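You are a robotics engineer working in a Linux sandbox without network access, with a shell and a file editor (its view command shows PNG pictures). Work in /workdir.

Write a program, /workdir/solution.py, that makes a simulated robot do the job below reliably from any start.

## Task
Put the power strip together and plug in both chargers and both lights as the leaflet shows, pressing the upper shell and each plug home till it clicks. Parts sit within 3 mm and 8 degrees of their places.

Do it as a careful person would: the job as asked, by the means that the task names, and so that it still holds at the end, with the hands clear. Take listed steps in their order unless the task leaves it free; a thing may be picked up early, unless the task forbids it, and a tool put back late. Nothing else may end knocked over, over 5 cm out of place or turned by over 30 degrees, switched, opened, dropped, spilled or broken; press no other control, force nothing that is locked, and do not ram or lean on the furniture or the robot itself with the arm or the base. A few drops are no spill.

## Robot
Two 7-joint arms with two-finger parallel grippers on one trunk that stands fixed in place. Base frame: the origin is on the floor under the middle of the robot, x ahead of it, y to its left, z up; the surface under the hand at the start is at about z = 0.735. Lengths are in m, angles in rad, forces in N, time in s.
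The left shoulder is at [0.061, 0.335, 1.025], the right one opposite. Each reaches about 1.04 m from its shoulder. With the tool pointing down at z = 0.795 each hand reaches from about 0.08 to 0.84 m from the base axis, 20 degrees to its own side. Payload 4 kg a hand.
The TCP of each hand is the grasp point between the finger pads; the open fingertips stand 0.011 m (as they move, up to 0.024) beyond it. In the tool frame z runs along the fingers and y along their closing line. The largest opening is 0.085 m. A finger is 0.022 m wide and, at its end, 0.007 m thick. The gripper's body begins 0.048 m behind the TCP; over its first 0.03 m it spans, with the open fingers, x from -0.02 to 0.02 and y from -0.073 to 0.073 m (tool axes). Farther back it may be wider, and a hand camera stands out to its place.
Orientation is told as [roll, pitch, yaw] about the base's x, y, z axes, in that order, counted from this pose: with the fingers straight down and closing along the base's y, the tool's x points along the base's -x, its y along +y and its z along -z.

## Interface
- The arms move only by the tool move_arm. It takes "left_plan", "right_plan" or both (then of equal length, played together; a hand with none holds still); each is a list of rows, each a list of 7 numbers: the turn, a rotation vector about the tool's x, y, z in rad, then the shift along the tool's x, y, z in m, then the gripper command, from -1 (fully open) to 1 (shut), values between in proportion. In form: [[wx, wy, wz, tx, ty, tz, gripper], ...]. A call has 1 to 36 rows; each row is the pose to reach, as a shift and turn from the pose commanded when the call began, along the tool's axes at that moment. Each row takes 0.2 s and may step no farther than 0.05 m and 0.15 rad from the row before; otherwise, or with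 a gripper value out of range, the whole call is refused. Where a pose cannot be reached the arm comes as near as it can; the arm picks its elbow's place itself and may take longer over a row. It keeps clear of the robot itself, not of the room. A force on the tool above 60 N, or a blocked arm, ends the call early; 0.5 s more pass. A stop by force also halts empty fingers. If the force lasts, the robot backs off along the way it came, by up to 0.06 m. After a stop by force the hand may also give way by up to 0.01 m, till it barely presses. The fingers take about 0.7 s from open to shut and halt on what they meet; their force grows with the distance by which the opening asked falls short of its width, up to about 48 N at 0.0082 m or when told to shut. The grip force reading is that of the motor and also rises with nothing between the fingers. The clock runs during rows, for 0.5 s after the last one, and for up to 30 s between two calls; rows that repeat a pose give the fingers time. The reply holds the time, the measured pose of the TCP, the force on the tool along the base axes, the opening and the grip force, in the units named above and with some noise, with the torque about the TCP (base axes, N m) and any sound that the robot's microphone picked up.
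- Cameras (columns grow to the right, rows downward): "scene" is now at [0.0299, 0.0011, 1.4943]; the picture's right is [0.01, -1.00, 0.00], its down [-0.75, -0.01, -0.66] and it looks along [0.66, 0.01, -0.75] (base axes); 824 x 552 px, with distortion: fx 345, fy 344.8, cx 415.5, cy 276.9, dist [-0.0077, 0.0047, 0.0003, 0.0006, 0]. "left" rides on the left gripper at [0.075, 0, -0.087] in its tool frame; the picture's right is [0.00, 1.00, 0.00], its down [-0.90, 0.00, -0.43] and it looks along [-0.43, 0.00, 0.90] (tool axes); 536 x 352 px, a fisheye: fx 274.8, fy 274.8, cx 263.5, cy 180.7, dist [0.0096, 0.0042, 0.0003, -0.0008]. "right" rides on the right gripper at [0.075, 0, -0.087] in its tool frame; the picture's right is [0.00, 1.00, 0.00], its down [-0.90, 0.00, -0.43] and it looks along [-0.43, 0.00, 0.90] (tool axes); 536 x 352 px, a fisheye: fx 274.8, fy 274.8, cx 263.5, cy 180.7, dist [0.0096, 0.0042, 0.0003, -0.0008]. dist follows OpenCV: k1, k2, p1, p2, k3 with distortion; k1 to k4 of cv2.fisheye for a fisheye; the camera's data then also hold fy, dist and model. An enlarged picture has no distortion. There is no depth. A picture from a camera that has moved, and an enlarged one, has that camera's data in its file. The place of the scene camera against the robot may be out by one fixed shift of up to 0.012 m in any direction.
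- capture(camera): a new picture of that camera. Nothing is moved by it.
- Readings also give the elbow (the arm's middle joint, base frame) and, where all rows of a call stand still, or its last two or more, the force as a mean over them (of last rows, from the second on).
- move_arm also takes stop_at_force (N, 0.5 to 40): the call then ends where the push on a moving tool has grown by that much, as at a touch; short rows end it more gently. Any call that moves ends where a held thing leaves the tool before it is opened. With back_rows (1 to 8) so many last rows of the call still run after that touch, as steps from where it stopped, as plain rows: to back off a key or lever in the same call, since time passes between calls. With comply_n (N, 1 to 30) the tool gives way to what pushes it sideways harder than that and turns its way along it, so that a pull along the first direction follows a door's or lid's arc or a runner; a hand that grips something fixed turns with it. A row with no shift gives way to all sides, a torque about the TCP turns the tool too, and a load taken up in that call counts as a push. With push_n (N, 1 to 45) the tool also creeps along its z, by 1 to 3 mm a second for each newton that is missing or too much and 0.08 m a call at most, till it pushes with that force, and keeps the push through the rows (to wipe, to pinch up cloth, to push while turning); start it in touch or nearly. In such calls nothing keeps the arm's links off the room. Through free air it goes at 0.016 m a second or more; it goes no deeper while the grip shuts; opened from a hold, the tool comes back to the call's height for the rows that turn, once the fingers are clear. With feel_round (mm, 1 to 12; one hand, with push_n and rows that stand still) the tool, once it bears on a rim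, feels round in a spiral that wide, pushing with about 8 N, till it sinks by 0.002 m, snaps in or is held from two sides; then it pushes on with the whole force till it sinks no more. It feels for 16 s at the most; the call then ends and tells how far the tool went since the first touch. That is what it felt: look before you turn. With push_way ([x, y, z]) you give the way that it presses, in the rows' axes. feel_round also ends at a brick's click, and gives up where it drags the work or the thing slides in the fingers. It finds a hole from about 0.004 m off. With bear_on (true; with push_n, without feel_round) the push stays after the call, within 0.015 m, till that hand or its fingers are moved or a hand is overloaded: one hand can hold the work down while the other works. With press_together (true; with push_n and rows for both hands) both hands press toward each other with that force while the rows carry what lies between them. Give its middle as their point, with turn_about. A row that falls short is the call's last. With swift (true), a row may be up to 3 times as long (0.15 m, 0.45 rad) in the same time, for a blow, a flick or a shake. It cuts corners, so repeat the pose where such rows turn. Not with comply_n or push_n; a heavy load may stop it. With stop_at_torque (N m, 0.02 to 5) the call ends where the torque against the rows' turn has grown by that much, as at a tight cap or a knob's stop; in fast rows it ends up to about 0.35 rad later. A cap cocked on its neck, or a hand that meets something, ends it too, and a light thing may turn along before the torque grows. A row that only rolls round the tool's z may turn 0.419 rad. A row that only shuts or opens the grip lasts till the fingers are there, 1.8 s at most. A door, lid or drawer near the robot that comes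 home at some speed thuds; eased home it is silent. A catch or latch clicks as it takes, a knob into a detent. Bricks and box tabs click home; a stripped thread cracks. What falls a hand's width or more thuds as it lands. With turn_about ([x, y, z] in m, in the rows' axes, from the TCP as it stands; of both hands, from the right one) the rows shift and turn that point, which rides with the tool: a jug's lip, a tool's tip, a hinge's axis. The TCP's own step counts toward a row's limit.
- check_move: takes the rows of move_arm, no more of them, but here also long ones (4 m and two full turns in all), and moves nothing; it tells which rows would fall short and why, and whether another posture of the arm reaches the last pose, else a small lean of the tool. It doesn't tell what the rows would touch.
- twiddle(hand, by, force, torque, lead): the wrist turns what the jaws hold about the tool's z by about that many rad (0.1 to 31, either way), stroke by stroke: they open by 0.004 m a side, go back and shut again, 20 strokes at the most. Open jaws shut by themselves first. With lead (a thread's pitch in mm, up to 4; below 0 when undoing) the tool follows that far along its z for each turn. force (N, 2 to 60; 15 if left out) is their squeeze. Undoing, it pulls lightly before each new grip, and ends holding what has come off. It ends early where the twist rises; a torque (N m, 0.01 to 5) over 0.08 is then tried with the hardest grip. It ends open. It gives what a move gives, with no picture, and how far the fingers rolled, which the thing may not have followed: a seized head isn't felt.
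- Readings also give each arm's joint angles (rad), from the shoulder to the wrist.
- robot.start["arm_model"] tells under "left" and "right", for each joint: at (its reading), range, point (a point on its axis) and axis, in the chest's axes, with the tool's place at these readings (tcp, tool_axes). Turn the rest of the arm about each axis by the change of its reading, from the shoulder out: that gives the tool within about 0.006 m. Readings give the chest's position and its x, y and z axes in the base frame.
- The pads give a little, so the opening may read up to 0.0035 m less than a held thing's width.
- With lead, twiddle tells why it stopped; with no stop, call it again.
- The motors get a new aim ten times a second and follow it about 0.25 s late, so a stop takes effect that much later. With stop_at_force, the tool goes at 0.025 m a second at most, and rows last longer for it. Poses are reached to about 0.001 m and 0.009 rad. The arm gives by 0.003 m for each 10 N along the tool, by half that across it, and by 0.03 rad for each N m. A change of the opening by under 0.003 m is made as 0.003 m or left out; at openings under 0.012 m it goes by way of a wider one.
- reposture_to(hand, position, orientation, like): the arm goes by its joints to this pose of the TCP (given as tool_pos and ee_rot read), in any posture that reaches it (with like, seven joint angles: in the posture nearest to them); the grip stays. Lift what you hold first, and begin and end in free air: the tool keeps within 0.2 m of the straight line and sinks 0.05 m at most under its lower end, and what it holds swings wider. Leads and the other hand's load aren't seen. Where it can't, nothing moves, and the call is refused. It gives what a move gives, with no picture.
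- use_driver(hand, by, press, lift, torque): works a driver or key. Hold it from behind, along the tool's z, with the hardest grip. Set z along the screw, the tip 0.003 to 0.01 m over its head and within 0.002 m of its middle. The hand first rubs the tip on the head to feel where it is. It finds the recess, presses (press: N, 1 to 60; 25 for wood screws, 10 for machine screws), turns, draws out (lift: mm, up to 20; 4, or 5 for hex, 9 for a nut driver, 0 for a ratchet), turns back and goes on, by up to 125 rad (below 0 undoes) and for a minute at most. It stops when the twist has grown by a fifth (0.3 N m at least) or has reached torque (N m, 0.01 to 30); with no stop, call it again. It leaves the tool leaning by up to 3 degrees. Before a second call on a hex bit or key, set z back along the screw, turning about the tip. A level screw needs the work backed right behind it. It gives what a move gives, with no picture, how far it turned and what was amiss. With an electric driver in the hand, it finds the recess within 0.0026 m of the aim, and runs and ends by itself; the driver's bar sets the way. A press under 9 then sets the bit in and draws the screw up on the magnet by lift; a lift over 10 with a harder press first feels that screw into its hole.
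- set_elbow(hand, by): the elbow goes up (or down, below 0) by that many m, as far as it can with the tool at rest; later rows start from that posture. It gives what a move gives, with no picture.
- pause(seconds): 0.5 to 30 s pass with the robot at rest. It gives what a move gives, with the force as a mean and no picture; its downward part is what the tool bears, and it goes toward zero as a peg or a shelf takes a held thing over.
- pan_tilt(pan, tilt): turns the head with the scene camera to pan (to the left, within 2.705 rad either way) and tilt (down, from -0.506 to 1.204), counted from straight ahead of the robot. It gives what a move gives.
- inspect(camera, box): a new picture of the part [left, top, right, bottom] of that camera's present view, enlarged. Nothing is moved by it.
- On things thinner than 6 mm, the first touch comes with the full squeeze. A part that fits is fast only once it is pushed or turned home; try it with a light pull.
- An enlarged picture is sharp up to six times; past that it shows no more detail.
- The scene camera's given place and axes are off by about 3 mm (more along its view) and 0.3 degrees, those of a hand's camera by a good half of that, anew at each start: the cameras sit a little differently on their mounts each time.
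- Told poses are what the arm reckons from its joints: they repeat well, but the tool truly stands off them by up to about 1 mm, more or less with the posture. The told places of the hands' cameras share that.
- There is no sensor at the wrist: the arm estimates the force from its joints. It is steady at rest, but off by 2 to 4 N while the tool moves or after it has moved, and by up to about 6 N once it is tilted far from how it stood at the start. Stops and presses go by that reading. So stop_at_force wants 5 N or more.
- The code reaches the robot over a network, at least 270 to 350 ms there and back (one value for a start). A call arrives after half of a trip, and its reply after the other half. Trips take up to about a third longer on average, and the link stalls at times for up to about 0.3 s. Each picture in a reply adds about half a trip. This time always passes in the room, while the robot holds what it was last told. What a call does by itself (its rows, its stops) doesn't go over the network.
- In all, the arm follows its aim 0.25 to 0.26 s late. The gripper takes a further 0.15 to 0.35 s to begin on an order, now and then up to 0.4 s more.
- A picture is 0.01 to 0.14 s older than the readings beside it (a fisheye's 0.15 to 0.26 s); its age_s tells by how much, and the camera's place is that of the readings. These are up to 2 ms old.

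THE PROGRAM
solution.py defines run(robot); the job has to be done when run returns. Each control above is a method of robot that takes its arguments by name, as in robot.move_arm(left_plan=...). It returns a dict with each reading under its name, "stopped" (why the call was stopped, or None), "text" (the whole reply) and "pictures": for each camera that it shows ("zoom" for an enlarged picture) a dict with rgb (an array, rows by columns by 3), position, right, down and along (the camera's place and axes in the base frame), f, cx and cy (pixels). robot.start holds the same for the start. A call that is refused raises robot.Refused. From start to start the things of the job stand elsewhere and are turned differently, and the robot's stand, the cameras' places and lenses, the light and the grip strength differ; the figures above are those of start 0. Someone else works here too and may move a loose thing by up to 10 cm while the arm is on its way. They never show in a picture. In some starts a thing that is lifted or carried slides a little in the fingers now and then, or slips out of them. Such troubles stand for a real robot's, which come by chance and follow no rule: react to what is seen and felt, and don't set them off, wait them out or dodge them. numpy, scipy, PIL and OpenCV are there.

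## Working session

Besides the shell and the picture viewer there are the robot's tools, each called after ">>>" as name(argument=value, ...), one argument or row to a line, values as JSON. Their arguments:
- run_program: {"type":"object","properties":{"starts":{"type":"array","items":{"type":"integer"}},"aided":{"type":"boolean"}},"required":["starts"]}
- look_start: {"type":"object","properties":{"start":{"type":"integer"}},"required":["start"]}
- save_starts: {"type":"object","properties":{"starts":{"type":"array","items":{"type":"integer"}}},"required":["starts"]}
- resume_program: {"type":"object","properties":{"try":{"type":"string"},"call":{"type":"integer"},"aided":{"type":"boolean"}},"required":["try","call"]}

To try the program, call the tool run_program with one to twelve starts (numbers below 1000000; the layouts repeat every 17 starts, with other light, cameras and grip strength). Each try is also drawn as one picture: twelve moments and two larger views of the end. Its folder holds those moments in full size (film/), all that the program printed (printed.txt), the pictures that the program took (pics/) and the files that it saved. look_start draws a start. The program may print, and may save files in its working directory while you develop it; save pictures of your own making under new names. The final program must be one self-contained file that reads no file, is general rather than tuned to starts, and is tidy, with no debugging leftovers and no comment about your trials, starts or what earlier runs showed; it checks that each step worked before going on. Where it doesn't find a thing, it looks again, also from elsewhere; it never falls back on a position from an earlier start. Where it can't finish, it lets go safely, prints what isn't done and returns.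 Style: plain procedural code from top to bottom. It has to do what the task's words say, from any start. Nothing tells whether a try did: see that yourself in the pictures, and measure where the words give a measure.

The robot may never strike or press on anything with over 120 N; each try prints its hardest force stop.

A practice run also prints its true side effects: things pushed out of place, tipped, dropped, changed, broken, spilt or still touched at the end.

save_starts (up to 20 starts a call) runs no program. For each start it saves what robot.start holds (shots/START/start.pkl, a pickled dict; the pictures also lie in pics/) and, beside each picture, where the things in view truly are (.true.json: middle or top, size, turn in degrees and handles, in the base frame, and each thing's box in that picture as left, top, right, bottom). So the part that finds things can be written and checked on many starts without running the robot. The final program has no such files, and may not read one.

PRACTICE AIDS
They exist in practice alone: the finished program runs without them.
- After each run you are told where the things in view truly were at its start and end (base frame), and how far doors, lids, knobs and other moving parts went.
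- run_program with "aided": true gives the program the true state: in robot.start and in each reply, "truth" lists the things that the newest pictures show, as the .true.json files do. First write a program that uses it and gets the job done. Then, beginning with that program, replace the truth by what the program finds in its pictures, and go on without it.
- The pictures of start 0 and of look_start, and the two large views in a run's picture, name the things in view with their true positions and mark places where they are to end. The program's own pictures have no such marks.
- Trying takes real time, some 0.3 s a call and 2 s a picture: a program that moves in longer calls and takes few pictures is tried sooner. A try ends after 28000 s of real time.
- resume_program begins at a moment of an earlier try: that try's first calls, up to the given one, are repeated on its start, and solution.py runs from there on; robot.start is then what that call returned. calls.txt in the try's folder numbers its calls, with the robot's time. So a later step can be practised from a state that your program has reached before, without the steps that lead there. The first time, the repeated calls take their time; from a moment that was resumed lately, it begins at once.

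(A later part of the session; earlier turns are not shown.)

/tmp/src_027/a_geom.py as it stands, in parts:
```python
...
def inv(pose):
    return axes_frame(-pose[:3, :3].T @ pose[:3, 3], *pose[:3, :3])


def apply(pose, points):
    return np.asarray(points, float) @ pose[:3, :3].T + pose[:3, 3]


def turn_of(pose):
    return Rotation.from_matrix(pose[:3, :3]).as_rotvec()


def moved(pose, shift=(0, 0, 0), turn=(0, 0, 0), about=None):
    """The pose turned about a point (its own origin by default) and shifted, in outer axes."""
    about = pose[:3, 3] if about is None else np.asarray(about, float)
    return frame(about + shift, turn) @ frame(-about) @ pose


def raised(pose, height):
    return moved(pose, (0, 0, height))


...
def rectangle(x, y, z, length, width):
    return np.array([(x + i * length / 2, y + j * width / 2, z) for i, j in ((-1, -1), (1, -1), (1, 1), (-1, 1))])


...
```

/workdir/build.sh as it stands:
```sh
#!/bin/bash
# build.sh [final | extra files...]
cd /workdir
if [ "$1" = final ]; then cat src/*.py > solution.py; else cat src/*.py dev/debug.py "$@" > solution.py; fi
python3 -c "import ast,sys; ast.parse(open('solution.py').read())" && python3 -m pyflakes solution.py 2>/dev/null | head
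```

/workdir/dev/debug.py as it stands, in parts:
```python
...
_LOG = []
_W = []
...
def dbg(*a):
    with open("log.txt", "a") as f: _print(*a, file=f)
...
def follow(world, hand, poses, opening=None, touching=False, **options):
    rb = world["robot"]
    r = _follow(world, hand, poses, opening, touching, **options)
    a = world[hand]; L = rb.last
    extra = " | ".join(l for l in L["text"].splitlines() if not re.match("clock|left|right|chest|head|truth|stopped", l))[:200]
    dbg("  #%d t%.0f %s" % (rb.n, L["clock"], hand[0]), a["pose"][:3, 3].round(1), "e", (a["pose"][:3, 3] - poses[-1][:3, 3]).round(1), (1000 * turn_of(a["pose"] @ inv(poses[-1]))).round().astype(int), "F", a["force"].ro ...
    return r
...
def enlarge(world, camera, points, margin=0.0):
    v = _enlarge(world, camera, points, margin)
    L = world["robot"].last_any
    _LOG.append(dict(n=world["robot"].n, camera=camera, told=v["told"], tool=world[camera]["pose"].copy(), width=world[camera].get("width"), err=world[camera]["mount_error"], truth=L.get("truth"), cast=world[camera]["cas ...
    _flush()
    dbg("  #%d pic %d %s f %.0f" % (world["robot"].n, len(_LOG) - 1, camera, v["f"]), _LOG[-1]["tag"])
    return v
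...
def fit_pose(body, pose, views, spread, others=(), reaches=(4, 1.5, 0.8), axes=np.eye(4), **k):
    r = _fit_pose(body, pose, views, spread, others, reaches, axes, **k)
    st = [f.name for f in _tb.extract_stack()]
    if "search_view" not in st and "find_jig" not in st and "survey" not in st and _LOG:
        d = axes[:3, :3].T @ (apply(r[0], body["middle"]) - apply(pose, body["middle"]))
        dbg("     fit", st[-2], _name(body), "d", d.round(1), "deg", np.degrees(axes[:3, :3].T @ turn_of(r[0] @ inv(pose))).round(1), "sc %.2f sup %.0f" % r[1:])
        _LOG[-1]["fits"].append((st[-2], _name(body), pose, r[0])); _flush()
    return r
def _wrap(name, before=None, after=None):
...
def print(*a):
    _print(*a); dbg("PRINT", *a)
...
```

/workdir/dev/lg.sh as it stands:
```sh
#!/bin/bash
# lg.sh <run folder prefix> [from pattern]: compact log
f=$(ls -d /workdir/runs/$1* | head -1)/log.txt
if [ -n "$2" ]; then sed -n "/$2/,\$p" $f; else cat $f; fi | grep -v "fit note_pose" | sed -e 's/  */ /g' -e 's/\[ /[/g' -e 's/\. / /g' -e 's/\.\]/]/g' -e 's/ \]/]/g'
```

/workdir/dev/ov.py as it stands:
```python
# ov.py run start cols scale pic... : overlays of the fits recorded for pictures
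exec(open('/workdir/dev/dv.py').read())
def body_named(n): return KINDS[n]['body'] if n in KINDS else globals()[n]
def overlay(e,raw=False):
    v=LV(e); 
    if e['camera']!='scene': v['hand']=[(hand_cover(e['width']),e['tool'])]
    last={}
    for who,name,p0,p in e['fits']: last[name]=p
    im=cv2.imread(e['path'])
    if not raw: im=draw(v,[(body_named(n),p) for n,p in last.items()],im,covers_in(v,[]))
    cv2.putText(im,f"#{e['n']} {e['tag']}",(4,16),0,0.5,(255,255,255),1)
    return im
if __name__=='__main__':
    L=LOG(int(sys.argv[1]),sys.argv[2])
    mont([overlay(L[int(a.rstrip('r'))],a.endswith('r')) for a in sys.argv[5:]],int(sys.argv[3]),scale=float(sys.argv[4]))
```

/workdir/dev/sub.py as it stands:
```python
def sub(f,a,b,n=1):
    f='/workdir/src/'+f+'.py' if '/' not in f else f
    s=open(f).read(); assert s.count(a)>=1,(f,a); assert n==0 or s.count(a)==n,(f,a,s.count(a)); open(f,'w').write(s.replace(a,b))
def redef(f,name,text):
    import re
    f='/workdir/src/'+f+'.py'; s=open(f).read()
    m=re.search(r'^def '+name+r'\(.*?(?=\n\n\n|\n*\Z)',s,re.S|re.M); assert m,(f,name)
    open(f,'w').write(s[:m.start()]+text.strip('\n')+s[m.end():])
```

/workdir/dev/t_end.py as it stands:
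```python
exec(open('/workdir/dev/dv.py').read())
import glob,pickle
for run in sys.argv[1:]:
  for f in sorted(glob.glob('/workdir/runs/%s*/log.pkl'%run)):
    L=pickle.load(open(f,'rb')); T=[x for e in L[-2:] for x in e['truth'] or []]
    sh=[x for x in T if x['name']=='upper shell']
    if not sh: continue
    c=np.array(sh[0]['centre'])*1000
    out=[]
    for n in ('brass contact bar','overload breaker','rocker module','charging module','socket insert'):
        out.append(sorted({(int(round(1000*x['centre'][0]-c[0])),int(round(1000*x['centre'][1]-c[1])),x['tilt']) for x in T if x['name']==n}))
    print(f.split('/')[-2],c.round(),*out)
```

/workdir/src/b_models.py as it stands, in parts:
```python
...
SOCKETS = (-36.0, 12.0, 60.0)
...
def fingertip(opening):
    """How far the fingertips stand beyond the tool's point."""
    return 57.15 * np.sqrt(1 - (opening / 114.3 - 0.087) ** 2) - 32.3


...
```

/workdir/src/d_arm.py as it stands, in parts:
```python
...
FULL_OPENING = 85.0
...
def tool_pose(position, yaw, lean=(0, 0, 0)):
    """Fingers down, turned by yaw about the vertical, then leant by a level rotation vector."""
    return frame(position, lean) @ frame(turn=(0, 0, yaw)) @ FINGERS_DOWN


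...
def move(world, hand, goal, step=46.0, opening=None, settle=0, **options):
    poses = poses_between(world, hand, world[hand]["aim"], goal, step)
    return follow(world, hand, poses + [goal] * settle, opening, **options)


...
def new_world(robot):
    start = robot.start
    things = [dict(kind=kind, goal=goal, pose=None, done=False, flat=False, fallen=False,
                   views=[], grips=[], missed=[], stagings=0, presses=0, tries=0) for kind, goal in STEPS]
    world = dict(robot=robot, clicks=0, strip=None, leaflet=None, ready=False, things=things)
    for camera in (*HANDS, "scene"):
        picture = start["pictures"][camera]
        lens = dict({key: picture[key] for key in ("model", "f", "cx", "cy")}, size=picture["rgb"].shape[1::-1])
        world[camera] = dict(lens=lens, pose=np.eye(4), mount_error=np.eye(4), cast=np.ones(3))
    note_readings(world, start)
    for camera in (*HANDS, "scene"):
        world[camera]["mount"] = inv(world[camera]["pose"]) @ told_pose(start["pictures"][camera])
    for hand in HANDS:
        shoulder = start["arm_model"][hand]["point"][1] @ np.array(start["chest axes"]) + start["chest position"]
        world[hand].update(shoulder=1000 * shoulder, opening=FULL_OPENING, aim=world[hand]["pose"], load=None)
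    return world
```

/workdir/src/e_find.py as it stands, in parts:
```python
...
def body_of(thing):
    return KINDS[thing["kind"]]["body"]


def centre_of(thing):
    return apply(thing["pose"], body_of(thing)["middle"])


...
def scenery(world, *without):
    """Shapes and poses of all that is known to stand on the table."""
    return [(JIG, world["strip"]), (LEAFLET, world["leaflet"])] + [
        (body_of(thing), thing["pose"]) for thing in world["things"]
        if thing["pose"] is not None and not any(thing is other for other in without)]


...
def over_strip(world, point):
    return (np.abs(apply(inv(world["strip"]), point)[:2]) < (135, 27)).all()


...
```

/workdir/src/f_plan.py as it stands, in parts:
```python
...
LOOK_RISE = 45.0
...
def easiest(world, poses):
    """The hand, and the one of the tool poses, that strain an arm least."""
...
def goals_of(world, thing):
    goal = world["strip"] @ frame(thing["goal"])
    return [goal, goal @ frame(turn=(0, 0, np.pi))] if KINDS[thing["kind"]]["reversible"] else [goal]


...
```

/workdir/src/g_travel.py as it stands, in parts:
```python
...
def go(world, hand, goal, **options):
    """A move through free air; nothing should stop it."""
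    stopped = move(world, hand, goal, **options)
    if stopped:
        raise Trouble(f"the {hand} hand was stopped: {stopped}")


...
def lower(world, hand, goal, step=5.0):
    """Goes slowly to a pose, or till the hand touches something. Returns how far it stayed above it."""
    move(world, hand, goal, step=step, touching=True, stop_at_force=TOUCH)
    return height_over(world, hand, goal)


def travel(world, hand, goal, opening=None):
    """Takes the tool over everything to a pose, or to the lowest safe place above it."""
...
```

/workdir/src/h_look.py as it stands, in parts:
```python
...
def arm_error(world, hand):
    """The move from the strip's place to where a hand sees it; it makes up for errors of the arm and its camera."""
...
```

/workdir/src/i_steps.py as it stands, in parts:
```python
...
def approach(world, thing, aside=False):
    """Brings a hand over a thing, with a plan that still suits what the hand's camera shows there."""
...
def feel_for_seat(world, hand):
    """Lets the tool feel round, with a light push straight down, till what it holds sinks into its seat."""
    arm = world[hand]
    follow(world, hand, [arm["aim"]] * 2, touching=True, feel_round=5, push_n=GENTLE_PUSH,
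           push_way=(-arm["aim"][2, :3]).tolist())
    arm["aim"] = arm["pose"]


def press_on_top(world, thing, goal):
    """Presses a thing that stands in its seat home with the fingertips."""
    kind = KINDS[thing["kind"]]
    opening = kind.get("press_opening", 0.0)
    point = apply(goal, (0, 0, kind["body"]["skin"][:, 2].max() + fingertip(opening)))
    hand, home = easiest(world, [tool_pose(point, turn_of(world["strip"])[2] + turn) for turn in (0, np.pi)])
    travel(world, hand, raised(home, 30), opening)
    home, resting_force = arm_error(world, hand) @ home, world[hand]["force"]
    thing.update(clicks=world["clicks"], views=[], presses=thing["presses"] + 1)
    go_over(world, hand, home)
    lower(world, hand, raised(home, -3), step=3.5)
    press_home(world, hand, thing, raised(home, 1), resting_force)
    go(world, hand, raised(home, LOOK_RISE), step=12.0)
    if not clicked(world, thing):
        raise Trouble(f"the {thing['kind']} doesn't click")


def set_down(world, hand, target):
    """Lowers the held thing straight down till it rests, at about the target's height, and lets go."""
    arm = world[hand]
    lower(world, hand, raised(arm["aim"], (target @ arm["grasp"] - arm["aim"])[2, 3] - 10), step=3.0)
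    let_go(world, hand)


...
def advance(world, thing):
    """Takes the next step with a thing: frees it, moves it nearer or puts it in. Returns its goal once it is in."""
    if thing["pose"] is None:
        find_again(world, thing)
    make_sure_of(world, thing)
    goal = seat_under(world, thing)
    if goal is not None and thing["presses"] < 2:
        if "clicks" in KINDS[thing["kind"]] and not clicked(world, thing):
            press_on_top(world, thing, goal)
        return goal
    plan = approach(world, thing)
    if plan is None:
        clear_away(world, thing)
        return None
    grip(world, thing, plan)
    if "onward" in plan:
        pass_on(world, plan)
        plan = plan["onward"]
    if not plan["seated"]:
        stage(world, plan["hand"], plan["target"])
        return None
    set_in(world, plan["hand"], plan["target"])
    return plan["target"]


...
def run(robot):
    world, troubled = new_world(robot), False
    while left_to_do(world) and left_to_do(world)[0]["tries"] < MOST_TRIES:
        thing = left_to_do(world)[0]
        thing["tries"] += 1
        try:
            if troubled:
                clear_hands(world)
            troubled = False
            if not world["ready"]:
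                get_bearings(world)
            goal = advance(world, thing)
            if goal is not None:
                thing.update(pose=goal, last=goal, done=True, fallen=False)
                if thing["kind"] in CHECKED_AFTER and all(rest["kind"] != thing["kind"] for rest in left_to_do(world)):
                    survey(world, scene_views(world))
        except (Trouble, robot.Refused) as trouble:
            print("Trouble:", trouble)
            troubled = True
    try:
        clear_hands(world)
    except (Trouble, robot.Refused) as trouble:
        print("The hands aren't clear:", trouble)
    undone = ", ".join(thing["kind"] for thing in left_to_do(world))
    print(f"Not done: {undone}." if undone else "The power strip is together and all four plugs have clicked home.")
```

```bash
cd /workdir && dev/lg.sh 031_start63 "call 149" | grep -v "fit " | cut -c1-170 | sed -n 1,42p; python3 dev/ov.py 31 63 2 1.0 42 44
```

```text
== socket insert (call 149)
 #150 t315 l [380.4 480.1 1000.3] e [0.4 0.1 0.3] [-1 -2 -3] F [1 0 0] w47.2 0N 
 PLAN socket insert r worth -1.2 w40/47 tip [12 0 14] pick yaw -82 lean 10L r604 place yaw -89 lean 10L r661 1.0s
 #152 t318 r [664.3 -321.4 826] e [0.3 0.6 0.8] [0 -2 3] F [0 -1 0] w47.2 0N 
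 #153 pic 42 right f 694 look_closely
 LOOK socket insert True [660 -315.5 759.2] tilt 0 /0 err [0 -1.5 0.2] flat 0.3s
 LOOK pink charger True [713.4 -311 755.9] tilt 90 /90 err [-0.6 0 -0.1] flat 0.2s
 #154 t320 r [661.8 -323.1 811.8] e [0.6 0.3 0.3] [1 -4 2] F [0 0 -1] w47.2 0N 
 #155 t323 r [661.1 -323 783.5] e [-0.1 0.4 3.5] [1 -4 2] F [0 0 3] w47.2 0N 8.0 STOP row 7 (right hand): touch; the 
PRINT Trouble: the fingers met something on the way to the socket insert
 #156 t324 r [660.6 -322.9 812.8] e [-0.6 0.5 0.5] [1 -4 2] F [0 1 1] w47.2 0N 
 #157 t327 r [379.8 -478.4 1000.8] e [-0.2 1.6 0.8] [-4 0 -2] F [0 0 2] w47.2 0N 
== socket insert (call 157)
 #158 t330 r [658.7 -308.5 844] e [0.2 -0.6 0] [-4 -3 -2] F [0 -1 0] w85.3 0N 
 #159 pic 43 right f 870 look_closely
 LOOK socket insert True [660.6 -315.4 759.2] tilt 0 /0 err [0.6 -1.4 0.2] flat 1.4s
 AGREED 2 moved 0.2 mm 0.01 rad
 LOOK pink charger True [714 -310.9 756] tilt 90 /90 err [0 0.1 -0] flat 0.6s
 PLAN socket insert r worth -1.7 w40/47 tip [4 0 14] pick yaw -82 lean 5L r602 place yaw -89 lean 5L r650 0.9s
 #161 t335 r [661 -317.1 825.2] e [0.2 0.3 -0.1] [3 3 2] F [1 1 1] w47.2 0N 
 #162 pic 44 right f 738 look_closely
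 AGREED 2 moved 0.2 mm 0.00 rad
 LOOK socket insert True [660.4 -315.5 759.4] tilt 0 /0 err [0.4 -1.5 0.4] flat 0.9s
 AGREED 3 moved 0.1 mm 0.01 rad
 LOOK pink charger True [713.8 -311.1 756] tilt 90 /90 err [-0.2 -0.1 0] flat 0.8s
 #163 t338 r [660.7 -316.9 812.3] e [-0 0.6 0.4] [3 3 1] F [-1 0 0] w47.2 0N 
 #164 t341 r [661.3 -318.2 783.5] e [0.6 -0.7 3.1] [2 -2 1] F [-2 -1 6] w47.2 0N 8.0 
PRINT Trouble: the fingers met something on the way to the socket insert
 #165 t342 r [660.5 -317.8 811.6] e [-0.2 -0.3 -0] [3 2 1] F [0 0 1] w47.2 0N 
 #166 t345 r [379.4 -479.2 999.7] e [-0.6 0.8 -0.3] [-3 -1 -1] F [1 -2 0] w47.2 0N 
== socket insert (call 166)
 #167 t348 r [658.8 -307.9 844.3] e [-0.1 0.1 0.1] [-2 -1 -1] F [0 -1 1] w85.3 0N 
 #168 pic 45 right f 876 look_closely
 LOOK socket insert True [660.4 -315.4 759.2] tilt 0 /0 err [0.4 -1.4 0.2] flat 1.4s
 AGREED 3 moved 0.0 mm 0.00 rad
 LOOK pink charger True [714 -311 756.1] tilt 90 /90 err [-0 -0 0.1] flat 0.8s
 PLAN socket insert r worth -1.9 w40/47 tip [16 0 14] pick yaw -82 lean 15L r600 place yaw -89 lean 15L r673 0.9s
 #170 t354 r [661.8 -325.7 824.5] e [-0.1 -0.3 -0] [-2 -3 2] F [0 1 0] w47.2 0N 
 #171 pic 46 right f 647 look_closely
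 AGREED 2 moved 0.2 mm 0.00 rad
 LOOK socket insert True [660.3 -315.4 759.2] tilt 0 /0 err [0.3 -1.4 0.2] flat 0.9s
 AGREED 3 moved 0.1 mm 0.01 rad
```

View /tmp/a.png

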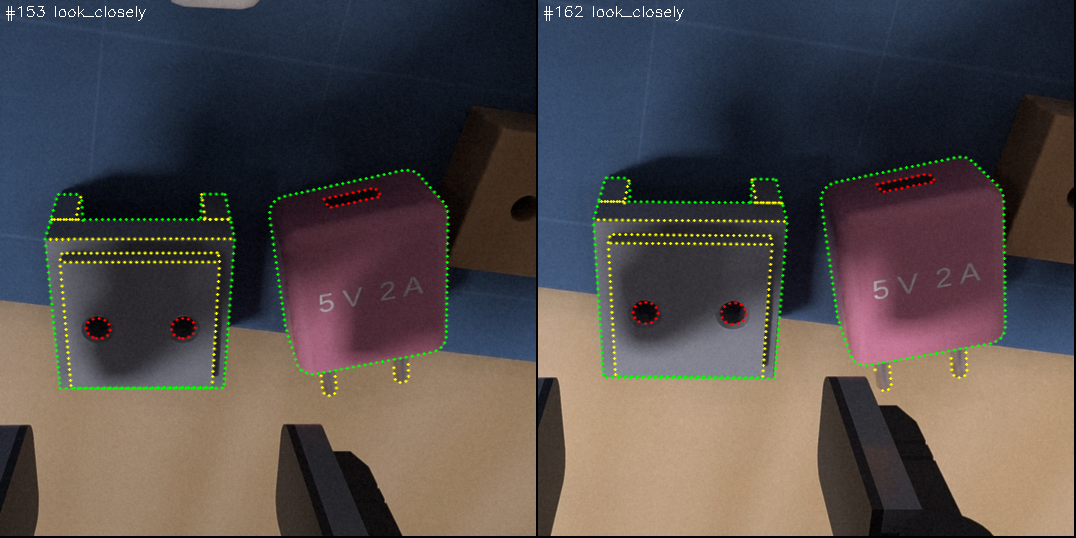

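```bash
cd /workdir && python3 - <<'E'
exec(open('dev/sub.py').read())
sub('i_steps','''def press_on_top(world, thing, goal):''','''def fingers_across(world, point):
    """The easiest hand, and its pose at a point, with the fingers down and closing across the strip."""
    return easiest(world, [tool_pose(point, turn_of(world["strip"])[2] + turn) for turn in (0, np.pi)])


def press_on_top(world, thing, goal):''')
sub('i_steps','''    point = apply(goal, (0, 0, kind["body"]["skin"][:, 2].max() + fingertip(opening)))
    hand, home = easiest(world, [tool_pose(point, turn_of(world["strip"])[2] + turn) for turn in (0, np.pi)])
''','''    hand, home = fingers_across(world, apply(goal, (0, 0, kind["body"]["skin"][:, 2].max() + fingertip(opening))))
''')
sub('i_steps','''def set_down(world, hand, target):''','''def true_up_bars(world):
    """Stands up and slides back a contact bar that a jolt has moved in its slot, by a pinch at the last socket."""
    hand, middle = fingers_across(world, apply(world["strip"], (SOCKETS[-1], 0, 13.5 + fingertip(3))))
    world["jolted"] = False
    for _ in range(4):
        travel(world, hand, raised(middle, LOOK_RISE), FULL_OPENING)
        error, crooked = crooked_bars(world, hand)
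        if not crooked:
            return
        bar, slid = crooked[0]
        pinch = moved(error @ middle, bar["goal"][1] * world["strip"][:3, 1])
        go(world, hand, raised(pinch, 20), step=12.0, opening=13.0, settle=4)
        if lower(world, hand, pinch, step=3.0) < 2.5:
            follow(world, hand, [world[hand]["aim"]], 0.0, touching=True)
            move(world, hand, moved(world[hand]["aim"], -slid * world["strip"][:3, 0]), step=1.5, touching=True)
            follow(world, hand, [world[hand]["aim"]], 13.0, touching=True)
        go(world, hand, raised(pinch, LOOK_RISE), step=12.0)
    print("A contact bar still looks crooked in its slot.")


def set_down(world, hand, target):''')
sub('i_steps','''    arm["aim"] = arm["pose"]


def fingers_across''','''    arm["aim"], world["jolted"] = arm["pose"], True


def fingers_across''')
sub('i_steps','''    plan = approach(world, thing)
    if plan is None:
        clear_away''','''    bars_in_doubt = world["jolted"] and thing["kind"] == "socket insert"
    on_bars = bars_in_doubt and over_strip(world, centre_of(thing))
    if bars_in_doubt and not on_bars:
        true_up_bars(world)
    plan = approach(world, thing, aside=on_bars)
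    if plan is None:
        clear_away''')
sub('i_steps','''            print("Trouble:", trouble)
            troubled = True''','''            print("Trouble:", trouble)
            troubled = world["jolted"] = True''')
sub('d_arm','ready=False, things=things)','ready=False, jolted=False, things=things)')
open('src/h_look.py','a').write('''

def crooked_bars(world, hand):
    """A hand's arm_error, and the contact bars that it sees lean or sit aside, each with how far it has slid along."""
    error, crooked = arm_error(world, hand), []
    view = enlarge(world, hand, apply(world["strip"], rectangle(50, 0, 12, 100, 56)))
    for bar in [thing for thing in world["things"] if thing["kind"] == "contact bar" and thing["done"]]:
        goal, top = error @ goals_of(world, bar)[0], np.array([48, 0, 13.5])
        pose, score, _ = fit_pose(body_of(bar), goal, [view], (4, 0.7, 0.1, 10, 0.05, 0.2), scenery(world, bar),
                                  (6, 2.5, 1, 0.7), goal)
        along, across, _ = apply(inv(goal) @ pose, top) - top
        if score > 0.2 and (abs(along) > 2 or abs(across) > 1.1):
            crooked.append((bar, along))
    return error, crooked
''')
E
cat >> dev/debug.py <<'E'
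def _bars():
    return sorted({(round(1000 * x["centre"][0]), round(1000 * x["centre"][1]), x["tilt"]) for x in _LOG[-1]["truth"] or [] if x["name"] == "brass contact bar"}, reverse=True)
_wrap("crooked_bars", after=lambda r, dt, w, h: dbg("  CROOKED", [(b["goal"][1], round(s, 1)) for b, s in r[1]], "tops", [(apply(inv(f[2]) @ f[3], (48, 0, 13.5)) - (48, 0, 13.5)).round(1) for f in _LOG[-1]["fits"]], "truth", _bars()))
E
cat > dev/x_tip.py <<'E'

# ---- practice only: tips and shifts seated bars ----
_run = run
_ltd = left_to_do
def left_to_do(world):
    return _ltd(world) if _tb.extract_stack()[-2].name != "run" else [thing for thing in world["things"][:2] if not thing["done"]]
def run(robot):
    _run(robot)
    world = _W[0]; dice = np.random.default_rng(int(robot.start["pictures"]["scene"]["rgb"].sum()))
    true_up_bars(world)
    S = world["strip"]
    for k in range(3):
        hand, middle = fingers_across(world, apply(S, (0, 0, 13.5 + fingertip(3))))
        pinch = moved(middle, dice.choice([-9.5, 9.5]) * S[:3, 1])
        travel(world, hand, raised(pinch, 45), 13.0)
        go(world, hand, raised(pinch, 20), settle=3)
        lower(world, hand, raised(pinch, 1))
        if k == 1:
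            follow(world, hand, [world[hand]["aim"]], 0.0, touching=True)
            move(world, hand, moved(world[hand]["aim"], dice.choice([-3.5, 3.5]) * S[:3, 0]), step=1.5, touching=True)
            follow(world, hand, [world[hand]["aim"]], 13.0, touching=True)
        else:
            move(world, hand, moved(world[hand]["aim"], dice.choice([-8, 8]) * S[:3, 1]), step=1.5, touching=True, settle=1)
            move(world, hand, raised(pinch, 1), step=3.0, touching=True)
        go(world, hand, raised(pinch, 45), step=12.0)
        dbg("TIPPED", k)
        true_up_bars(world)
E
./build.sh dev/x_tip.py
```

```text
(no output)
```

>>> run_program(
  starts=[40,55,52,61],
  aided=true,
)

```text
start 40: the program ran to its end; ended at 232 s after 128 calls; force stops 0; side effects: none; picture: runs/032_start40/film.png
truly, at the start (base frame, m): brass contact bar middle [0.715, 0.005, 0.751], turned -90.0 degrees; brass contact bar middle [0.775, 0.005, 0.751], turned -90.0 degrees; overload breaker middle [0.58, 0.245, 0.76], turned -84.0 degrees; rocker module middle [0.59, 0.18, 0.761], turned -95.0 degrees; charging module middle [0.67, 0.235, 0.759], turned -86.0 degrees; socket insert middle [0.76, 0.23, 0.759], turned -87.0 degrees; socket insert middle [0.75, 0.15, 0.759], turned -96.0 degrees; socket insert middle [0.863, -0.413, 0.75], turned 130.0 degrees; upper shell middle [0.67, 0.315, 0.759], turned 0.0 degrees; green travel charger middle [0.688, -0.299, 0.756], turned -49.0 degrees; pink travel charger middle [0.845, -0.277, 0.75], turned 1.0 degrees; orange night light middle [0.654, -0.359, 0.759], turned 103.0 degrees; purple stick lamp middle [0.75, -0.145, 0.777], turned -90.0 degrees; lower shell middle [0.61, -0.01, 0.75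], turned -90.0 degrees; blue work board middle [0.67, -0.01, 0.748], turned -90.0 degrees
truly, at the end (base frame, m): brass contact bar middle [0.602, -0.021, 0.755], turned -90.0 degrees; brass contact bar middle [0.62, -0.021, 0.755], turned -90.0 degrees; overload breaker middle [0.58, 0.245, 0.76], turned -84.0 degrees; rocker module middle [0.59, 0.18, 0.761], turned -95.0 degrees; charging module middle [0.67, 0.235, 0.759], turned -86.0 degrees; socket insert middle [0.76, 0.23, 0.759], turned -87.0 degrees; socket insert middle [0.75, 0.15, 0.759], turned -96.0 degrees; socket insert middle [0.863, -0.413, 0.75], turned 130.0 degrees; upper shell middle [0.67, 0.315, 0.759], turned 0.0 degrees; green travel charger middle [0.688, -0.299, 0.756], turned 33.0 degrees; pink travel charger middle [0.845, -0.277, 0.75], turned 1.0 degrees; orange night light middle [0.654, -0.359, 0.759], turned 103.0 degrees; purple stick lamp middle [0.75, -0.145, 0.777], turned -90.0 degrees; lower shell middle [0.611, -0.01, 0.75], turned -90.0 degrees; blue work board middle [0.67, -0.01, 0.748], turned -90.0 degrees; teal pyjama shorts middle [0.735, 0.07, 0.635], its own corners (two of the hem, then the upper outer ends) [[0.497, 0.387, 0.639], [0.497, -0.248, 0.639], [0.977, -0.129, 0.639], [0.976, 0.264, 0.644]], the middle of its top edge [0.977, 0.07, 0.635], 100% lying open
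The power strip is together and all four plugs have clicked home.

start 55: the program ran to its end; ended at 223 s after 119 calls; force stops 0; side effects: none; picture: runs/032_start55/film.png
truly, at the start (base frame, m): brass contact bar middle [0.715, 0.155, 0.751], turned -90.0 degrees; brass contact bar middle [0.775, 0.155, 0.751], turned -90.0 degrees; overload breaker middle [0.58, 0.395, 0.76], turned -84.0 degrees; rocker module middle [0.59, 0.33, 0.761], turned -95.0 degrees; charging module middle [0.67, 0.385, 0.759], turned -86.0 degrees; socket insert middle [0.76, 0.38, 0.759], turned -87.0 degrees; socket insert middle [0.75, 0.3, 0.759], turned -96.0 degrees; socket insert middle [0.61, -0.075, 0.759], turned -82.0 degrees; upper shell middle [0.67, 0.465, 0.759], turned 0.0 degrees; green travel charger middle [0.775, -0.256, 0.75], turned -90.0 degrees; pink travel charger middle [0.837, -0.192, 0.753], turned 0.0 degrees; orange night light middle [0.622, -0.161, 0.759], turned -28.0 degrees; purple stick lamp middle [0.75, 0.005, 0.777], turned -90.0 degrees; lower shell middle [0.61, 0.14, 0.75], turned -90.0 degrees; blue work board middle [0.67, 0.14, 0.748], turned -90.0 degrees; teal pyjama shorts middle [0.737, 0.216, 0.635], its own corners (two of the hem, then the upper outer ends) [[0.499, 0.533, 0.639], [0.499, -0.102, 0.639], [0.979, 0.018, 0.639], [0.978, 0.411, 0.644]], the middle of its top edge [0.979, 0.216, 0.635], 100% lying open
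truly, at the end (base frame, m): brass contact bar middle [0.601, 0.127, 0.755], turned -90.0 degrees; brass contact bar middle [0.62, 0.128, 0.755], turned -90.0 degrees; overload breaker middle [0.58, 0.395, 0.76], turned -84.0 degrees; rocker module middle [0.59, 0.33, 0.761], turned -95.0 degrees; charging module middle [0.67, 0.385, 0.759], turned -86.0 degrees; socket insert middle [0.76, 0.38, 0.759], turned -87.0 degrees; socket insert middle [0.75, 0.3, 0.759], turned -96.0 degrees; socket insert middle [0.61, -0.075, 0.759], turned -82.0 degrees; upper shell middle [0.67, 0.465, 0.759], turned 0.0 degrees; green travel charger middle [0.775, -0.257, 0.75], turned -90.0 degrees; pink travel charger middle [0.837, -0.192, 0.753], turned 0.0 degrees; orange night light middle [0.622, -0.161, 0.759], turned -28.0 degrees; purple stick lamp middle [0.75, 0.005, 0.777], turned -90.0 degrees; lower shell middle [0.611, 0.141, 0.75], turned -90.0 degrees; blue work board middle [0.67, 0.14, 0.748], turned -90.0 degrees; teal pyjama shorts middle [0.737, 0.216, 0.635], its own corners (two of the hem, then the upper outer ends) [[0.499, 0.533, 0.639], [0.499, -0.102, 0.639], [0.979, 0.018, 0.639], [0.978, 0.411, 0.644]], the middle of its top edge [0.979, 0.216, 0.635], 100% lying open
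The power strip is together and all four plugs have clicked home.

start 52: the program ran to its end; ended at 286 s after 148 calls; force stops 0; side effects: none; picture: runs/032_start52/film.png
truly, at the start (base frame, m): brass contact bar middle [0.715, 0.155, 0.751], turned -90.0 degrees; brass contact bar middle [0.775, 0.155, 0.751], turned -90.0 degrees; overload breaker middle [0.58, 0.395, 0.76], turned -84.0 degrees; rocker module middle [0.59, 0.33, 0.761], turned -95.0 degrees; charging module middle [0.67, 0.385, 0.759], turned -86.0 degrees; socket insert middle [0.76, 0.38, 0.759], turned -87.0 degrees; socket insert middle [0.75, 0.3, 0.759], turned -96.0 degrees; socket insert middle [0.603, -0.155, 0.759], turned 118.0 degrees; upper shell middle [0.67, 0.465, 0.759], turned 0.0 degrees; green travel charger middle [0.78, -0.273, 0.747], turned 8.0 degrees; pink travel charger middle [0.74, -0.223, 0.756], turned -96.0 degrees; orange night light middle [0.798, -0.137, 0.759], turned -123.0 degrees; purple stick lamp middle [0.75, 0.005, 0.777], turned -90.0 degrees; lower shell middle [0.61, 0.14, 0.75], turned -90.0 degrees; blue work board middle [0.67, 0.14, 0.748], turned -90.0 degrees
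truly, at the end (base frame, m): brass contact bar middle [0.599, 0.128, 0.755], turned -90.0 degrees; brass contact bar middle [0.619, 0.128, 0.755], turned -90.0 degrees; overload breaker middle [0.58, 0.395, 0.76], turned -84.0 degrees; rocker module middle [0.59, 0.33, 0.761], turned -95.0 degrees; charging module middle [0.67, 0.385, 0.759], turned -86.0 degrees; socket insert middle [0.76, 0.38, 0.759], turned -87.0 degrees; socket insert middle [0.75, 0.3, 0.759], turned -96.0 degrees; socket insert middle [0.603, -0.155, 0.759], turned 118.0 degrees; upper shell middle [0.67, 0.465, 0.759], turned 0.0 degrees; green travel charger middle [0.78, -0.273, 0.747], turned 8.0 degrees; pink travel charger middle [0.74, -0.223, 0.756], turned -96.0 degrees; orange night light middle [0.798, -0.137, 0.759], turned -123.0 degrees; purple stick lamp middle [0.75, 0.005, 0.777], turned -90.0 degrees; lower shell middle [0.609, 0.141, 0.75], turned -90.0 degrees; blue work board middle [0.67, 0.14, 0.748], turned -90.0 degrees; teal pyjama shorts middle [0.739, 0.262, 0.635], its own corners (two of the hem, then the upper outer ends) [[0.501, 0.579, 0.639], [0.502, -0.056, 0.639], [0.981, 0.064, 0.639], [0.98, 0.457, 0.644]], the middle of its top edge [0.981, 0.262, 0.635], 100% lying open
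Trouble: the fingers didn't close squarely on the contact bar
The power strip is together and all four plugs have clicked home.

start 61: the program ran to its end; ended at 212 s after 112 calls; force stops 0; side effects: none; picture: runs/032_start61/film.png
truly, at the start (base frame, m): brass contact bar middle [0.715, 0.105, 0.751], turned -90.0 degrees; brass contact bar middle [0.775, 0.105, 0.751], turned -90.0 degrees; overload breaker middle [0.58, 0.345, 0.76], turned -84.0 degrees; rocker module middle [0.59, 0.28, 0.761], turned -95.0 degrees; charging module middle [0.67, 0.335, 0.759], turned -86.0 degrees; socket insert middle [0.76, 0.33, 0.759], turned -87.0 degrees; socket insert middle [0.75, 0.25, 0.759], turned -96.0 degrees; socket insert middle [0.646, -0.279, 0.759], turned -123.0 degrees; upper shell middle [0.67, 0.415, 0.759], turned 0.0 degrees; green travel charger middle [0.792, -0.252, 0.756], turned -100.0 degrees; pink travel charger middle [0.616, -0.209, 0.756], turned -99.0 degrees; orange night light middle [0.736, -0.27, 0.759], turned -69.0 degrees; purple stick lamp middle [0.75, -0.045, 0.777], turned -90.0 degrees; lower shell middle [0.61, 0.09, 0.75], turned -90.0 degrees; blue work board middle [0.67, 0.09, 0.748], turned -90.0 degrees
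truly, at the end (base frame, m): brass contact bar middle [0.601, 0.078, 0.755], turned -90.0 degrees; brass contact bar middle [0.619, 0.078, 0.755], turned -90.0 degrees; overload breaker middle [0.58, 0.345, 0.76], turned -84.0 degrees; rocker module middle [0.59, 0.28, 0.761], turned -95.0 degrees; charging module middle [0.67, 0.335, 0.759], turned -86.0 degrees; socket insert middle [0.76, 0.33, 0.759], turned -87.0 degrees; socket insert middle [0.75, 0.25, 0.759], turned -96.0 degrees; socket insert middle [0.646, -0.279, 0.759], turned -123.0 degrees; upper shell middle [0.67, 0.415, 0.759], turned 0.0 degrees; green travel charger middle [0.792, -0.252, 0.756], turned -107.0 degrees; pink travel charger middle [0.616, -0.209, 0.756], turned -117.0 degrees; orange night light middle [0.736, -0.27, 0.759], turned -69.0 degrees; purple stick lamp middle [0.75, -0.045, 0.777], turned -90.0 degrees; lower shell middle [0.61, 0.091, 0.75], turned -90.0 degrees; blue work board middle [0.67, 0.09, 0.748], turned -90.0 degrees; teal pyjama shorts middle [0.735, 0.17, 0.635], its own corners (two of the hem, then the upper outer ends) [[0.497, 0.487, 0.639], [0.497, -0.148, 0.639], [0.977, -0.029, 0.639], [0.976, 0.364, 0.644]], the middle of its top edge [0.977, 0.17, 0.635], 100% lying open
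The power strip is together and all four plugs have clicked home.
```

```bash
cd /workdir && for s in 40 55 52 61; do echo $s; dev/lg.sh 032_start$s | grep "CROOKED\|TIPPED" | sed -e 's/array(//g' -e 's/np.float64//g' | cut -c1-170; done; dev/lg.sh 032_start52 "==" | grep -v "fit " | cut -c1-170 | grep -B12 -A22 "squarely"
```

```text
40
 CROOKED [] tops [[-0.4, 0.7, -0]), [0.1, 0 , -0])] truth [(620, -21, 0), (600, -22, 0)]
TIPPED 0
 CROOKED [(9.5, (0.0))] tops [[0 , 2.6, -0.1]), [0.5, 0.2, -0])] truth [(621, -21, 12), (601, -22, 0)]
 CROOKED [] tops [[-0.1, 0.2, -0]), [0.4, 0.3, -0])] truth [(620, -21, 0), (601, -22, 0)]
TIPPED 1
 CROOKED [(-9.5, (3.2))] tops [[-0.5, 0.3, -0]), [3.2, 0.8, -0])] truth [(620, -21, 0), (601, -25, 0)]
 CROOKED [] tops [[-0.2, 0.2, -0]), [0.4, 1 , -0])] truth [(620, -21, 0), (601, -22, 0)]
TIPPED 2
 CROOKED [(9.5, (-0.1)), (-9.5, (0.5))] tops [[-0.1, 2.9, -0.1]), [0.5, 2.9, -0.1])] truth [(621, -21, 12), (602, -22, 11)]
 CROOKED [(9.5, (-0.2)), (-9.5, (0.3))] tops [[-0.2, 1.1, -0]), [0.3, 3 , -0.1])] truth [(620, -21, 0), (602, -22, 12)]
 CROOKED [(-9.5, (0.3))] tops [[-0.5, 0.9, -0]), [0.3, 2.9, -0.1])] truth [(620, -21, 0), (602, -22, 12)]
 CROOKED [] tops [[-0.5, 0.8, -0]), [-0.4, 1.1, -0])] truth [(620, -21, 0), (602, -21, 0)]
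55
 CROOKED [] tops [[0.1, -0.4, -0]), [0.9, -0.4, -0])] truth [(619, 128, 0), (600, 127, 0)]
TIPPED 0
 CROOKED [(9.5, (-0.2)), (-9.5, (0.6))] tops [[-0.2, 2.6, -0.1]), [0.6, 2.6, -0.1])] truth [(621, 128, 12), (602, 127, 12)]
 CROOKED [(-9.5, (0.8))] tops [[1.1, 1 , -0]), [0.8, 2.6, -0.1])] truth [(620, 127, 0), (602, 127, 12)]
 CROOKED [] tops [[1.1, 0.7, -0]), [-0 , 0.3, -0])] truth [(620, 127, 0), (601, 128, 0)]
TIPPED 1
 CROOKED [(-9.5, (-2.4))] tops [[0.4, 0.6, -0]), [-2.4, -0.1, -0])] truth [(620, 128, 0), (600, 130, 0)]
 CROOKED [] tops [[0.3, 0.5, -0]), [0.6, -0.1, -0])] truth [(620, 128, 0), (600, 127, 0)]
TIPPED 2
 CROOKED [(9.5, (0.5))] tops [[0.5, 2.7, -0.1]), [0.7, 0.4, -0])] truth [(621, 128, 12), (601, 127, 0)]
 CROOKED [] tops [[0.4, 0.5, -0]), [0.6, 0.2, -0])] truth [(620, 128, 0), (601, 127, 0)]
52
 CROOKED [] tops [[0 , 0.6, -0]), [0.2, 0 , -0])] truth [(620, 128, 0), (600, 128, 0)]
TIPPED 0
 CROOKED [(9.5, (0.2)), (-9.5, (0.2))] tops [[0.2, -1.8, -0.1]), [0.2, -2.4, -0.1])] truth [(618, 128, 7), (599, 128, 12)]
 CROOKED [(-9.5, (0.2))] tops [[0 , -0.3, -0]), [0.2, -2.6, -0.1])] truth [(619, 128, 0), (599, 128, 12)]
 CROOKED [] tops [[-0.1, -0.2, -0]), [0.1, -0.5, -0])] truth [(619, 128, 0), (600, 128, 0)]
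TIPPED 1
 CROOKED [(-9.5, (-2.5))] tops [[-0.9, 0.1, -0]), [-2.5, -0.1, 0])] truth [(619, 129, 0), (600, 131, 0)]
 CROOKED [] tops [[-1 , 0.1, -0]), [-0.1, -0.4, -0])] truth [(620, 129, 0), (600, 128, 0)]
TIPPED 2
 CROOKED [(9.5, (-1.0)), (-9.5, (-0.2))] tops [[-1 , -2.2, -0.1]), [-0.2, -2.6, -0.1])] truth [(618, 129, 8), (599, 128, 12)]
 CROOKED [(-9.5, (-0.2))] tops [[-0.1, -0.3, -0]), [-0.2, -2.6, -0.1])] truth [(619, 128, 0), (599, 128, 12)]
 CROOKED [] tops [[-0.1, -0.3, -0]), [-0.2, -1 , -0])] truth [(619, 128, 0), (599, 128, 0)]
61
 CROOKED [] tops [[-0.2, 0.2, -0]), [0.8, 0.1, -0])] truth [(620, 78, 0), (601, 77, 0)]
TIPPED 0
 CROOKED [(9.5, (-0.2))] tops [[-0.2, 2.1, -0.1]), [0.8, 0.1, -0])] truth [(620, 78, 12), (601, 77, 0)]
 CROOKED [] tops [[-0.3, -0.2, -0]), [0.7, 0.1, -0])] truth [(619, 78, 0), (601, 77, 0)]
TIPPED 1
 CROOKED [(9.5, (-2.7))] tops [[-2.7, 0.6, -0]), [-0.2, 0.4, -0])] truth [(620, 81, 0), (601, 78, 0)]
 CROOKED [] tops [[-0 , 0.7, -0]), [-0 , 0.2, -0])] truth [(620, 78, 0), (601, 78, 0)]
TIPPED 2
 CROOKED [(9.5, (-0.1))] tops [[-0.1, 2.3, -0.1]), [-0 , 0.4, -0])] truth [(620, 78, 12), (601, 78, 0)]
 CROOKED [] tops [[-0.1, -0 , 0]), [0 , 0.4, -0])] truth [(619, 78, 0), (601, 78, 0)]
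 #24 pic 10 left f 545 look_closely
 AGREED 2 moved 10.1 mm 0.07 rad
 LOOK contact bar True [775 158.1 759.3] tilt 5 /0 err [0 3.1 8.3] 1.6s
 PLAN contact bar l worth -7.1 w3/17 tip [24 0 15] pick yaw 91 lean 48H r730 place yaw 90 lean 50H r557 0.3s
 #26 t90 l [776.4 151.4 828.9] e [-0.2 -0.7 0.6] [4 0 1] F [1 1 5] w16.8 0N ELBOW 1056 
 #27 pic 11 left f 611 look_closely
 AGREED 3 moved 3.5 mm 0.06 rad
 LOOK contact bar True [775.5 157.9 762.7] tilt 7 /0 err [0.5 2.9 11.7] 1.3s
 #28 t93 l [777 150.6 818.2] e [0.2 0.2 0.4] [-4 2 4] F [2 1 4] w16.8 0N ELBOW 1063 
 #29 t96 l [776.5 150.6 786.2] e [-0.3 0.2 -0.1] [-4 2 4] F [2 1 4] w16.8 0N ELBOW 1046 8.0 
 #30 t97 l [776.6 150.5 786.2] e [-0.2 0.1 -0.1] [-4 2 -6] F [2 2 3] w0.0 29N ELBOW 1036 
 #31 t98 l [776.6 150.5 786.3] e [-0.2 0.1 -0] [-4 2 -6] F [2 2 3] w16.8 0N ELBOW 1036 
PRINT Trouble: the fingers didn't close squarely on the contact bar
 #32 t100 l [776.8 150.9 816.9] e [-0 0.5 0.2] [-3 1 -4] F [4 2 4] w16.8 0N ELBOW 1054 
 #33 t104 l [379.8 479.6 1000.4] e [-0.2 -0.4 0.4] [3 -1 -3] F [1 1 -1] w16.8 0N 
== contact bar (call 33)
 #34 t108 l [754 161.8 843] e [0.6 -0.6 -0.2] [0 -3 1] F [1 2 1] w85.3 0N 
 #35 pic 12 left f 410 look_closely
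 LOOK contact bar True [773.9 155.7 749.8] tilt 3 /0 err [-1.1 0.7 -1.2] 2.9s
 #36 t116 l [741.6 158.1 826.8] e [-0.1 -0 -0] [3 3 -2] F [1 0 -1] w85.3 0N 
 #37 pic 13 left f 622 look_closely
 AGREED 2 moved 0.3 mm 0.01 rad
 LOOK contact bar True [774.2 155.8 751] tilt 0 /0 err [-0.8 0.8 -0] flat 4.8s
 PLAN contact bar l worth -2.3 w3/17 tip [0 0 8] pick yaw 90 lean 10H r724 place yaw 90 lean 10H r578 0.3s
 #39 t124 l [774.1 160.3 821.3] e [-0.2 0.2 -0.5] [-3 0 -5] F [1 3 0] w16.8 0N 
 #40 pic 14 left f 496 look_closely
 AGREED 3 moved 0.7 mm 0.05 rad
 LOOK contact bar True [774.9 155.6 750.3] tilt 0 /0 err [-0.1 0.6 -0.7] flat 3.4s
 #41 t129 l [774.7 159.6 807.4] e [-0.3 -0.3 -0.1] [4 0 3] F [1 1 1] w16.8 0N 
 #42 t132 l [775.2 160.3 775.8] e [0.2 0.4 -0.2] [6 2 3] F [2 0 1] w16.8 0N 8.0 
 #43 t133 l [774.8 159.4 771.7] e [-0.2 -0.5 -0.3] [6 0 3] F [1 0 1] w16.8 0N 8.0 
 #44 t134 l [774.9 159.4 772.1] e [-0.1 -0.5 0.4] [6 0 3] F [1 0 1] w16.8 0N 
 #45 t136 l [774.8 160.3 771.5] e [-0.2 0.4 -0.2] [-1 0 1] F [0 1 2] w2.7 30N 
 #46 t138 l [775 159.9 817.1] e [0 0 -0] [1 0 1] F [2 -1 0] w2.7 30N 
 #47 t140 l [618.6 133.2 816.9] e [-0.5 0.4 -0.2] [2 -2 -4] F [1 0 0] w2.7 30N 
```

```bash
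cd /workdir && python3 - <<'E'
exec(open('dev/sub.py').read())
sub('h_look','abs(across) > 1.1','abs(across) > 1.45')
sub('i_steps','''    world["jolted"] = False
    for _ in range(4):''','''    world["jolted"] = False
    for _ in range(5):''')
E
dev/lg.sh 032_start52 | grep "SURVEY contact"; sed -n '/== contact bar (call 18)/,/#28/p' runs/032_start52/log.txt | sed -e 's/  */ /g' | cut -c1-150; python3 dev/ov.py 32 52 2 1.0 9 10 9r 10r
```

```text
 SURVEY contact bar [776 156 749.7] tilt 5 /0 err [1 1 -1.3] 
 SURVEY contact bar [715 155.5 750.7] tilt 0 /0 err [0 0.5 -0.3] flat
== contact bar (call 18)
 #19 t76 r [ 381.1 -480.2 999.9] e [ 1.1 -0.2 -0.1] [ 1 -2 3] F [-1 1 0] w85.3 0N 
 #20 t80 l [753.6 160.2 830.3] e [-0.4 -0.4 0.1] [ 0 -1 -1] F [1 0 0] w85.3 0N 
 #21 pic 9 left f 523 look_closely
 fit judge contact bar d [-2.2 -0.3 0.1] deg [0.2 8.8 0.5] sc 0.59 sup 115
 fit judge contact bar d [-0. -0.1 -0. ] deg [ 0.1 0.2 -0. ] sc 0.59 sup 116
 fit note_pose contact bar d [ 0.5 0. -0. ] deg [-0. 0. -0.1] sc 0.26 sup 42
 fit note_pose contact bar d [-0. -0. -0.] deg [ 0. 0.2 -0. ] sc 0.59 sup 116
 LOOK contact bar True [773.8 155.7 749.8] tilt 4 /0 err [-1.2 0.7 -1.2] 0.3s
 PLAN contact bar l worth -5.6 w3/17 tip [12. 0. 14.] pick yaw 91 lean 41H r731 place yaw 90 lean 40H r555 0.8s
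 #23 t86 l [775. 159.6 820.1] e [-0.7 -0.5 -0.5] [ 0 0 -4] F [2 2 5] w16.8 0N ELBOW 1053 
 #24 pic 10 left f 545 look_closely
 fit judge contact bar d [ 0.8 0.1 -0.1] deg [-0.7 -0.1 -0. ] sc 0.65 sup 131
 fit judge contact bar d [-0. 0.2 -0.1] deg [-0.6 0. 0. ] sc 0.66 sup 131
 fit judge contact bar d [0.3 2. 9.9] deg [ 4.6 0.3 -0.2] sc 0.55 sup 206
 fit judge contact bar d [0.2 0.5 3.7] deg [ 1.9 -0.3 -0.1] sc 0.55 sup 203
 fit judge contact bar d [1.1 2.2 9.6] deg [ 3.4 0.2 -0.2] sc 0.54 sup 203
 fit judge contact bar d [0.1 0.5 1.7] deg [ 0.4 -0.1 -0. ] sc 0.56 sup 211
 fit judge contact bar d [ 0.1 0.2 -0. ] deg [ 0. -0.4 0. ] sc 0.66 sup 137
 AGREED 2 moved 10.1 mm 0.07 rad
 fit note_pose contact bar d [-0. -0.4 -3. ] deg [0. 0. 0.] sc 0.33 sup 144
 fit note_pose contact bar d [-0.1 -0.1 0.4] deg [-0. 0.2 -0. ] sc 0.56 sup 213
 LOOK contact bar True [775. 158.1 759.3] tilt 5 /0 err [0. 3.1 8.3] 1.6s
 PLAN contact bar l worth -7.1 w3/17 tip [24. 0. 15.] pick yaw 91 lean 48H r730 place yaw 90 lean 50H r557 0.3s
 #26 t90 l [776.4 151.4 828.9] e [-0.2 -0.7 0.6] [4 0 1] F [1 1 5] w16.8 0N ELBOW 1056 
 #27 pic 11 left f 611 look_closely
 fit judge contact bar d [ 0.3 0.2 -0.1] deg [-0.2 -0.4 -0. ] sc 0.68 sup 136
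 fit judge contact bar d [ 0. 0.1 -0. ] deg [-0.2 -0. 0. ] sc 0.66 sup 131
 fit judge contact bar d [-0. -0.6 3.5] deg [ 3.7 0.2 -0.2] sc 0.48 sup 293
 fit judge contact bar d [0.1 0. 0.9] deg [ 0.5 -0. -0. ] sc 0.47 sup 287
 fit judge contact bar d [0.3 3.4 4.4] deg [-2.8 -0.1 0.1] sc 0.54 sup 290
 fit judge contact bar d [-0. -3.3 -0.2] deg [ 5.9 -0.2 -0.3] sc 0.53 sup 285
 fit judge contact bar d [ 0.2 0.2 -0. ] deg [ 0. -0.2 0. ] sc 0.66 sup 129
 AGREED 3 moved 3.5 mm 0.06 rad
 fit note_pose contact bar d [-0.4 -0.1 -6.7] deg [0. 0. 0.2] sc 0.34 sup 230
 fit note_pose contact bar d [-0.2 -0.1 0.1] deg [-0.1 0.1 -0. ] sc 0.47 sup 282
 LOOK contact bar True [775.5 157.9 762.7] tilt 7 /0 err [ 0.5 2.9 11.7] 1.3s
 #28 t93 l [777. 150.6 818.2] e [0.2 0.2 0.4] [-4 2 4] F [2 1 4] w16.8 0N ELBOW 1063 
```

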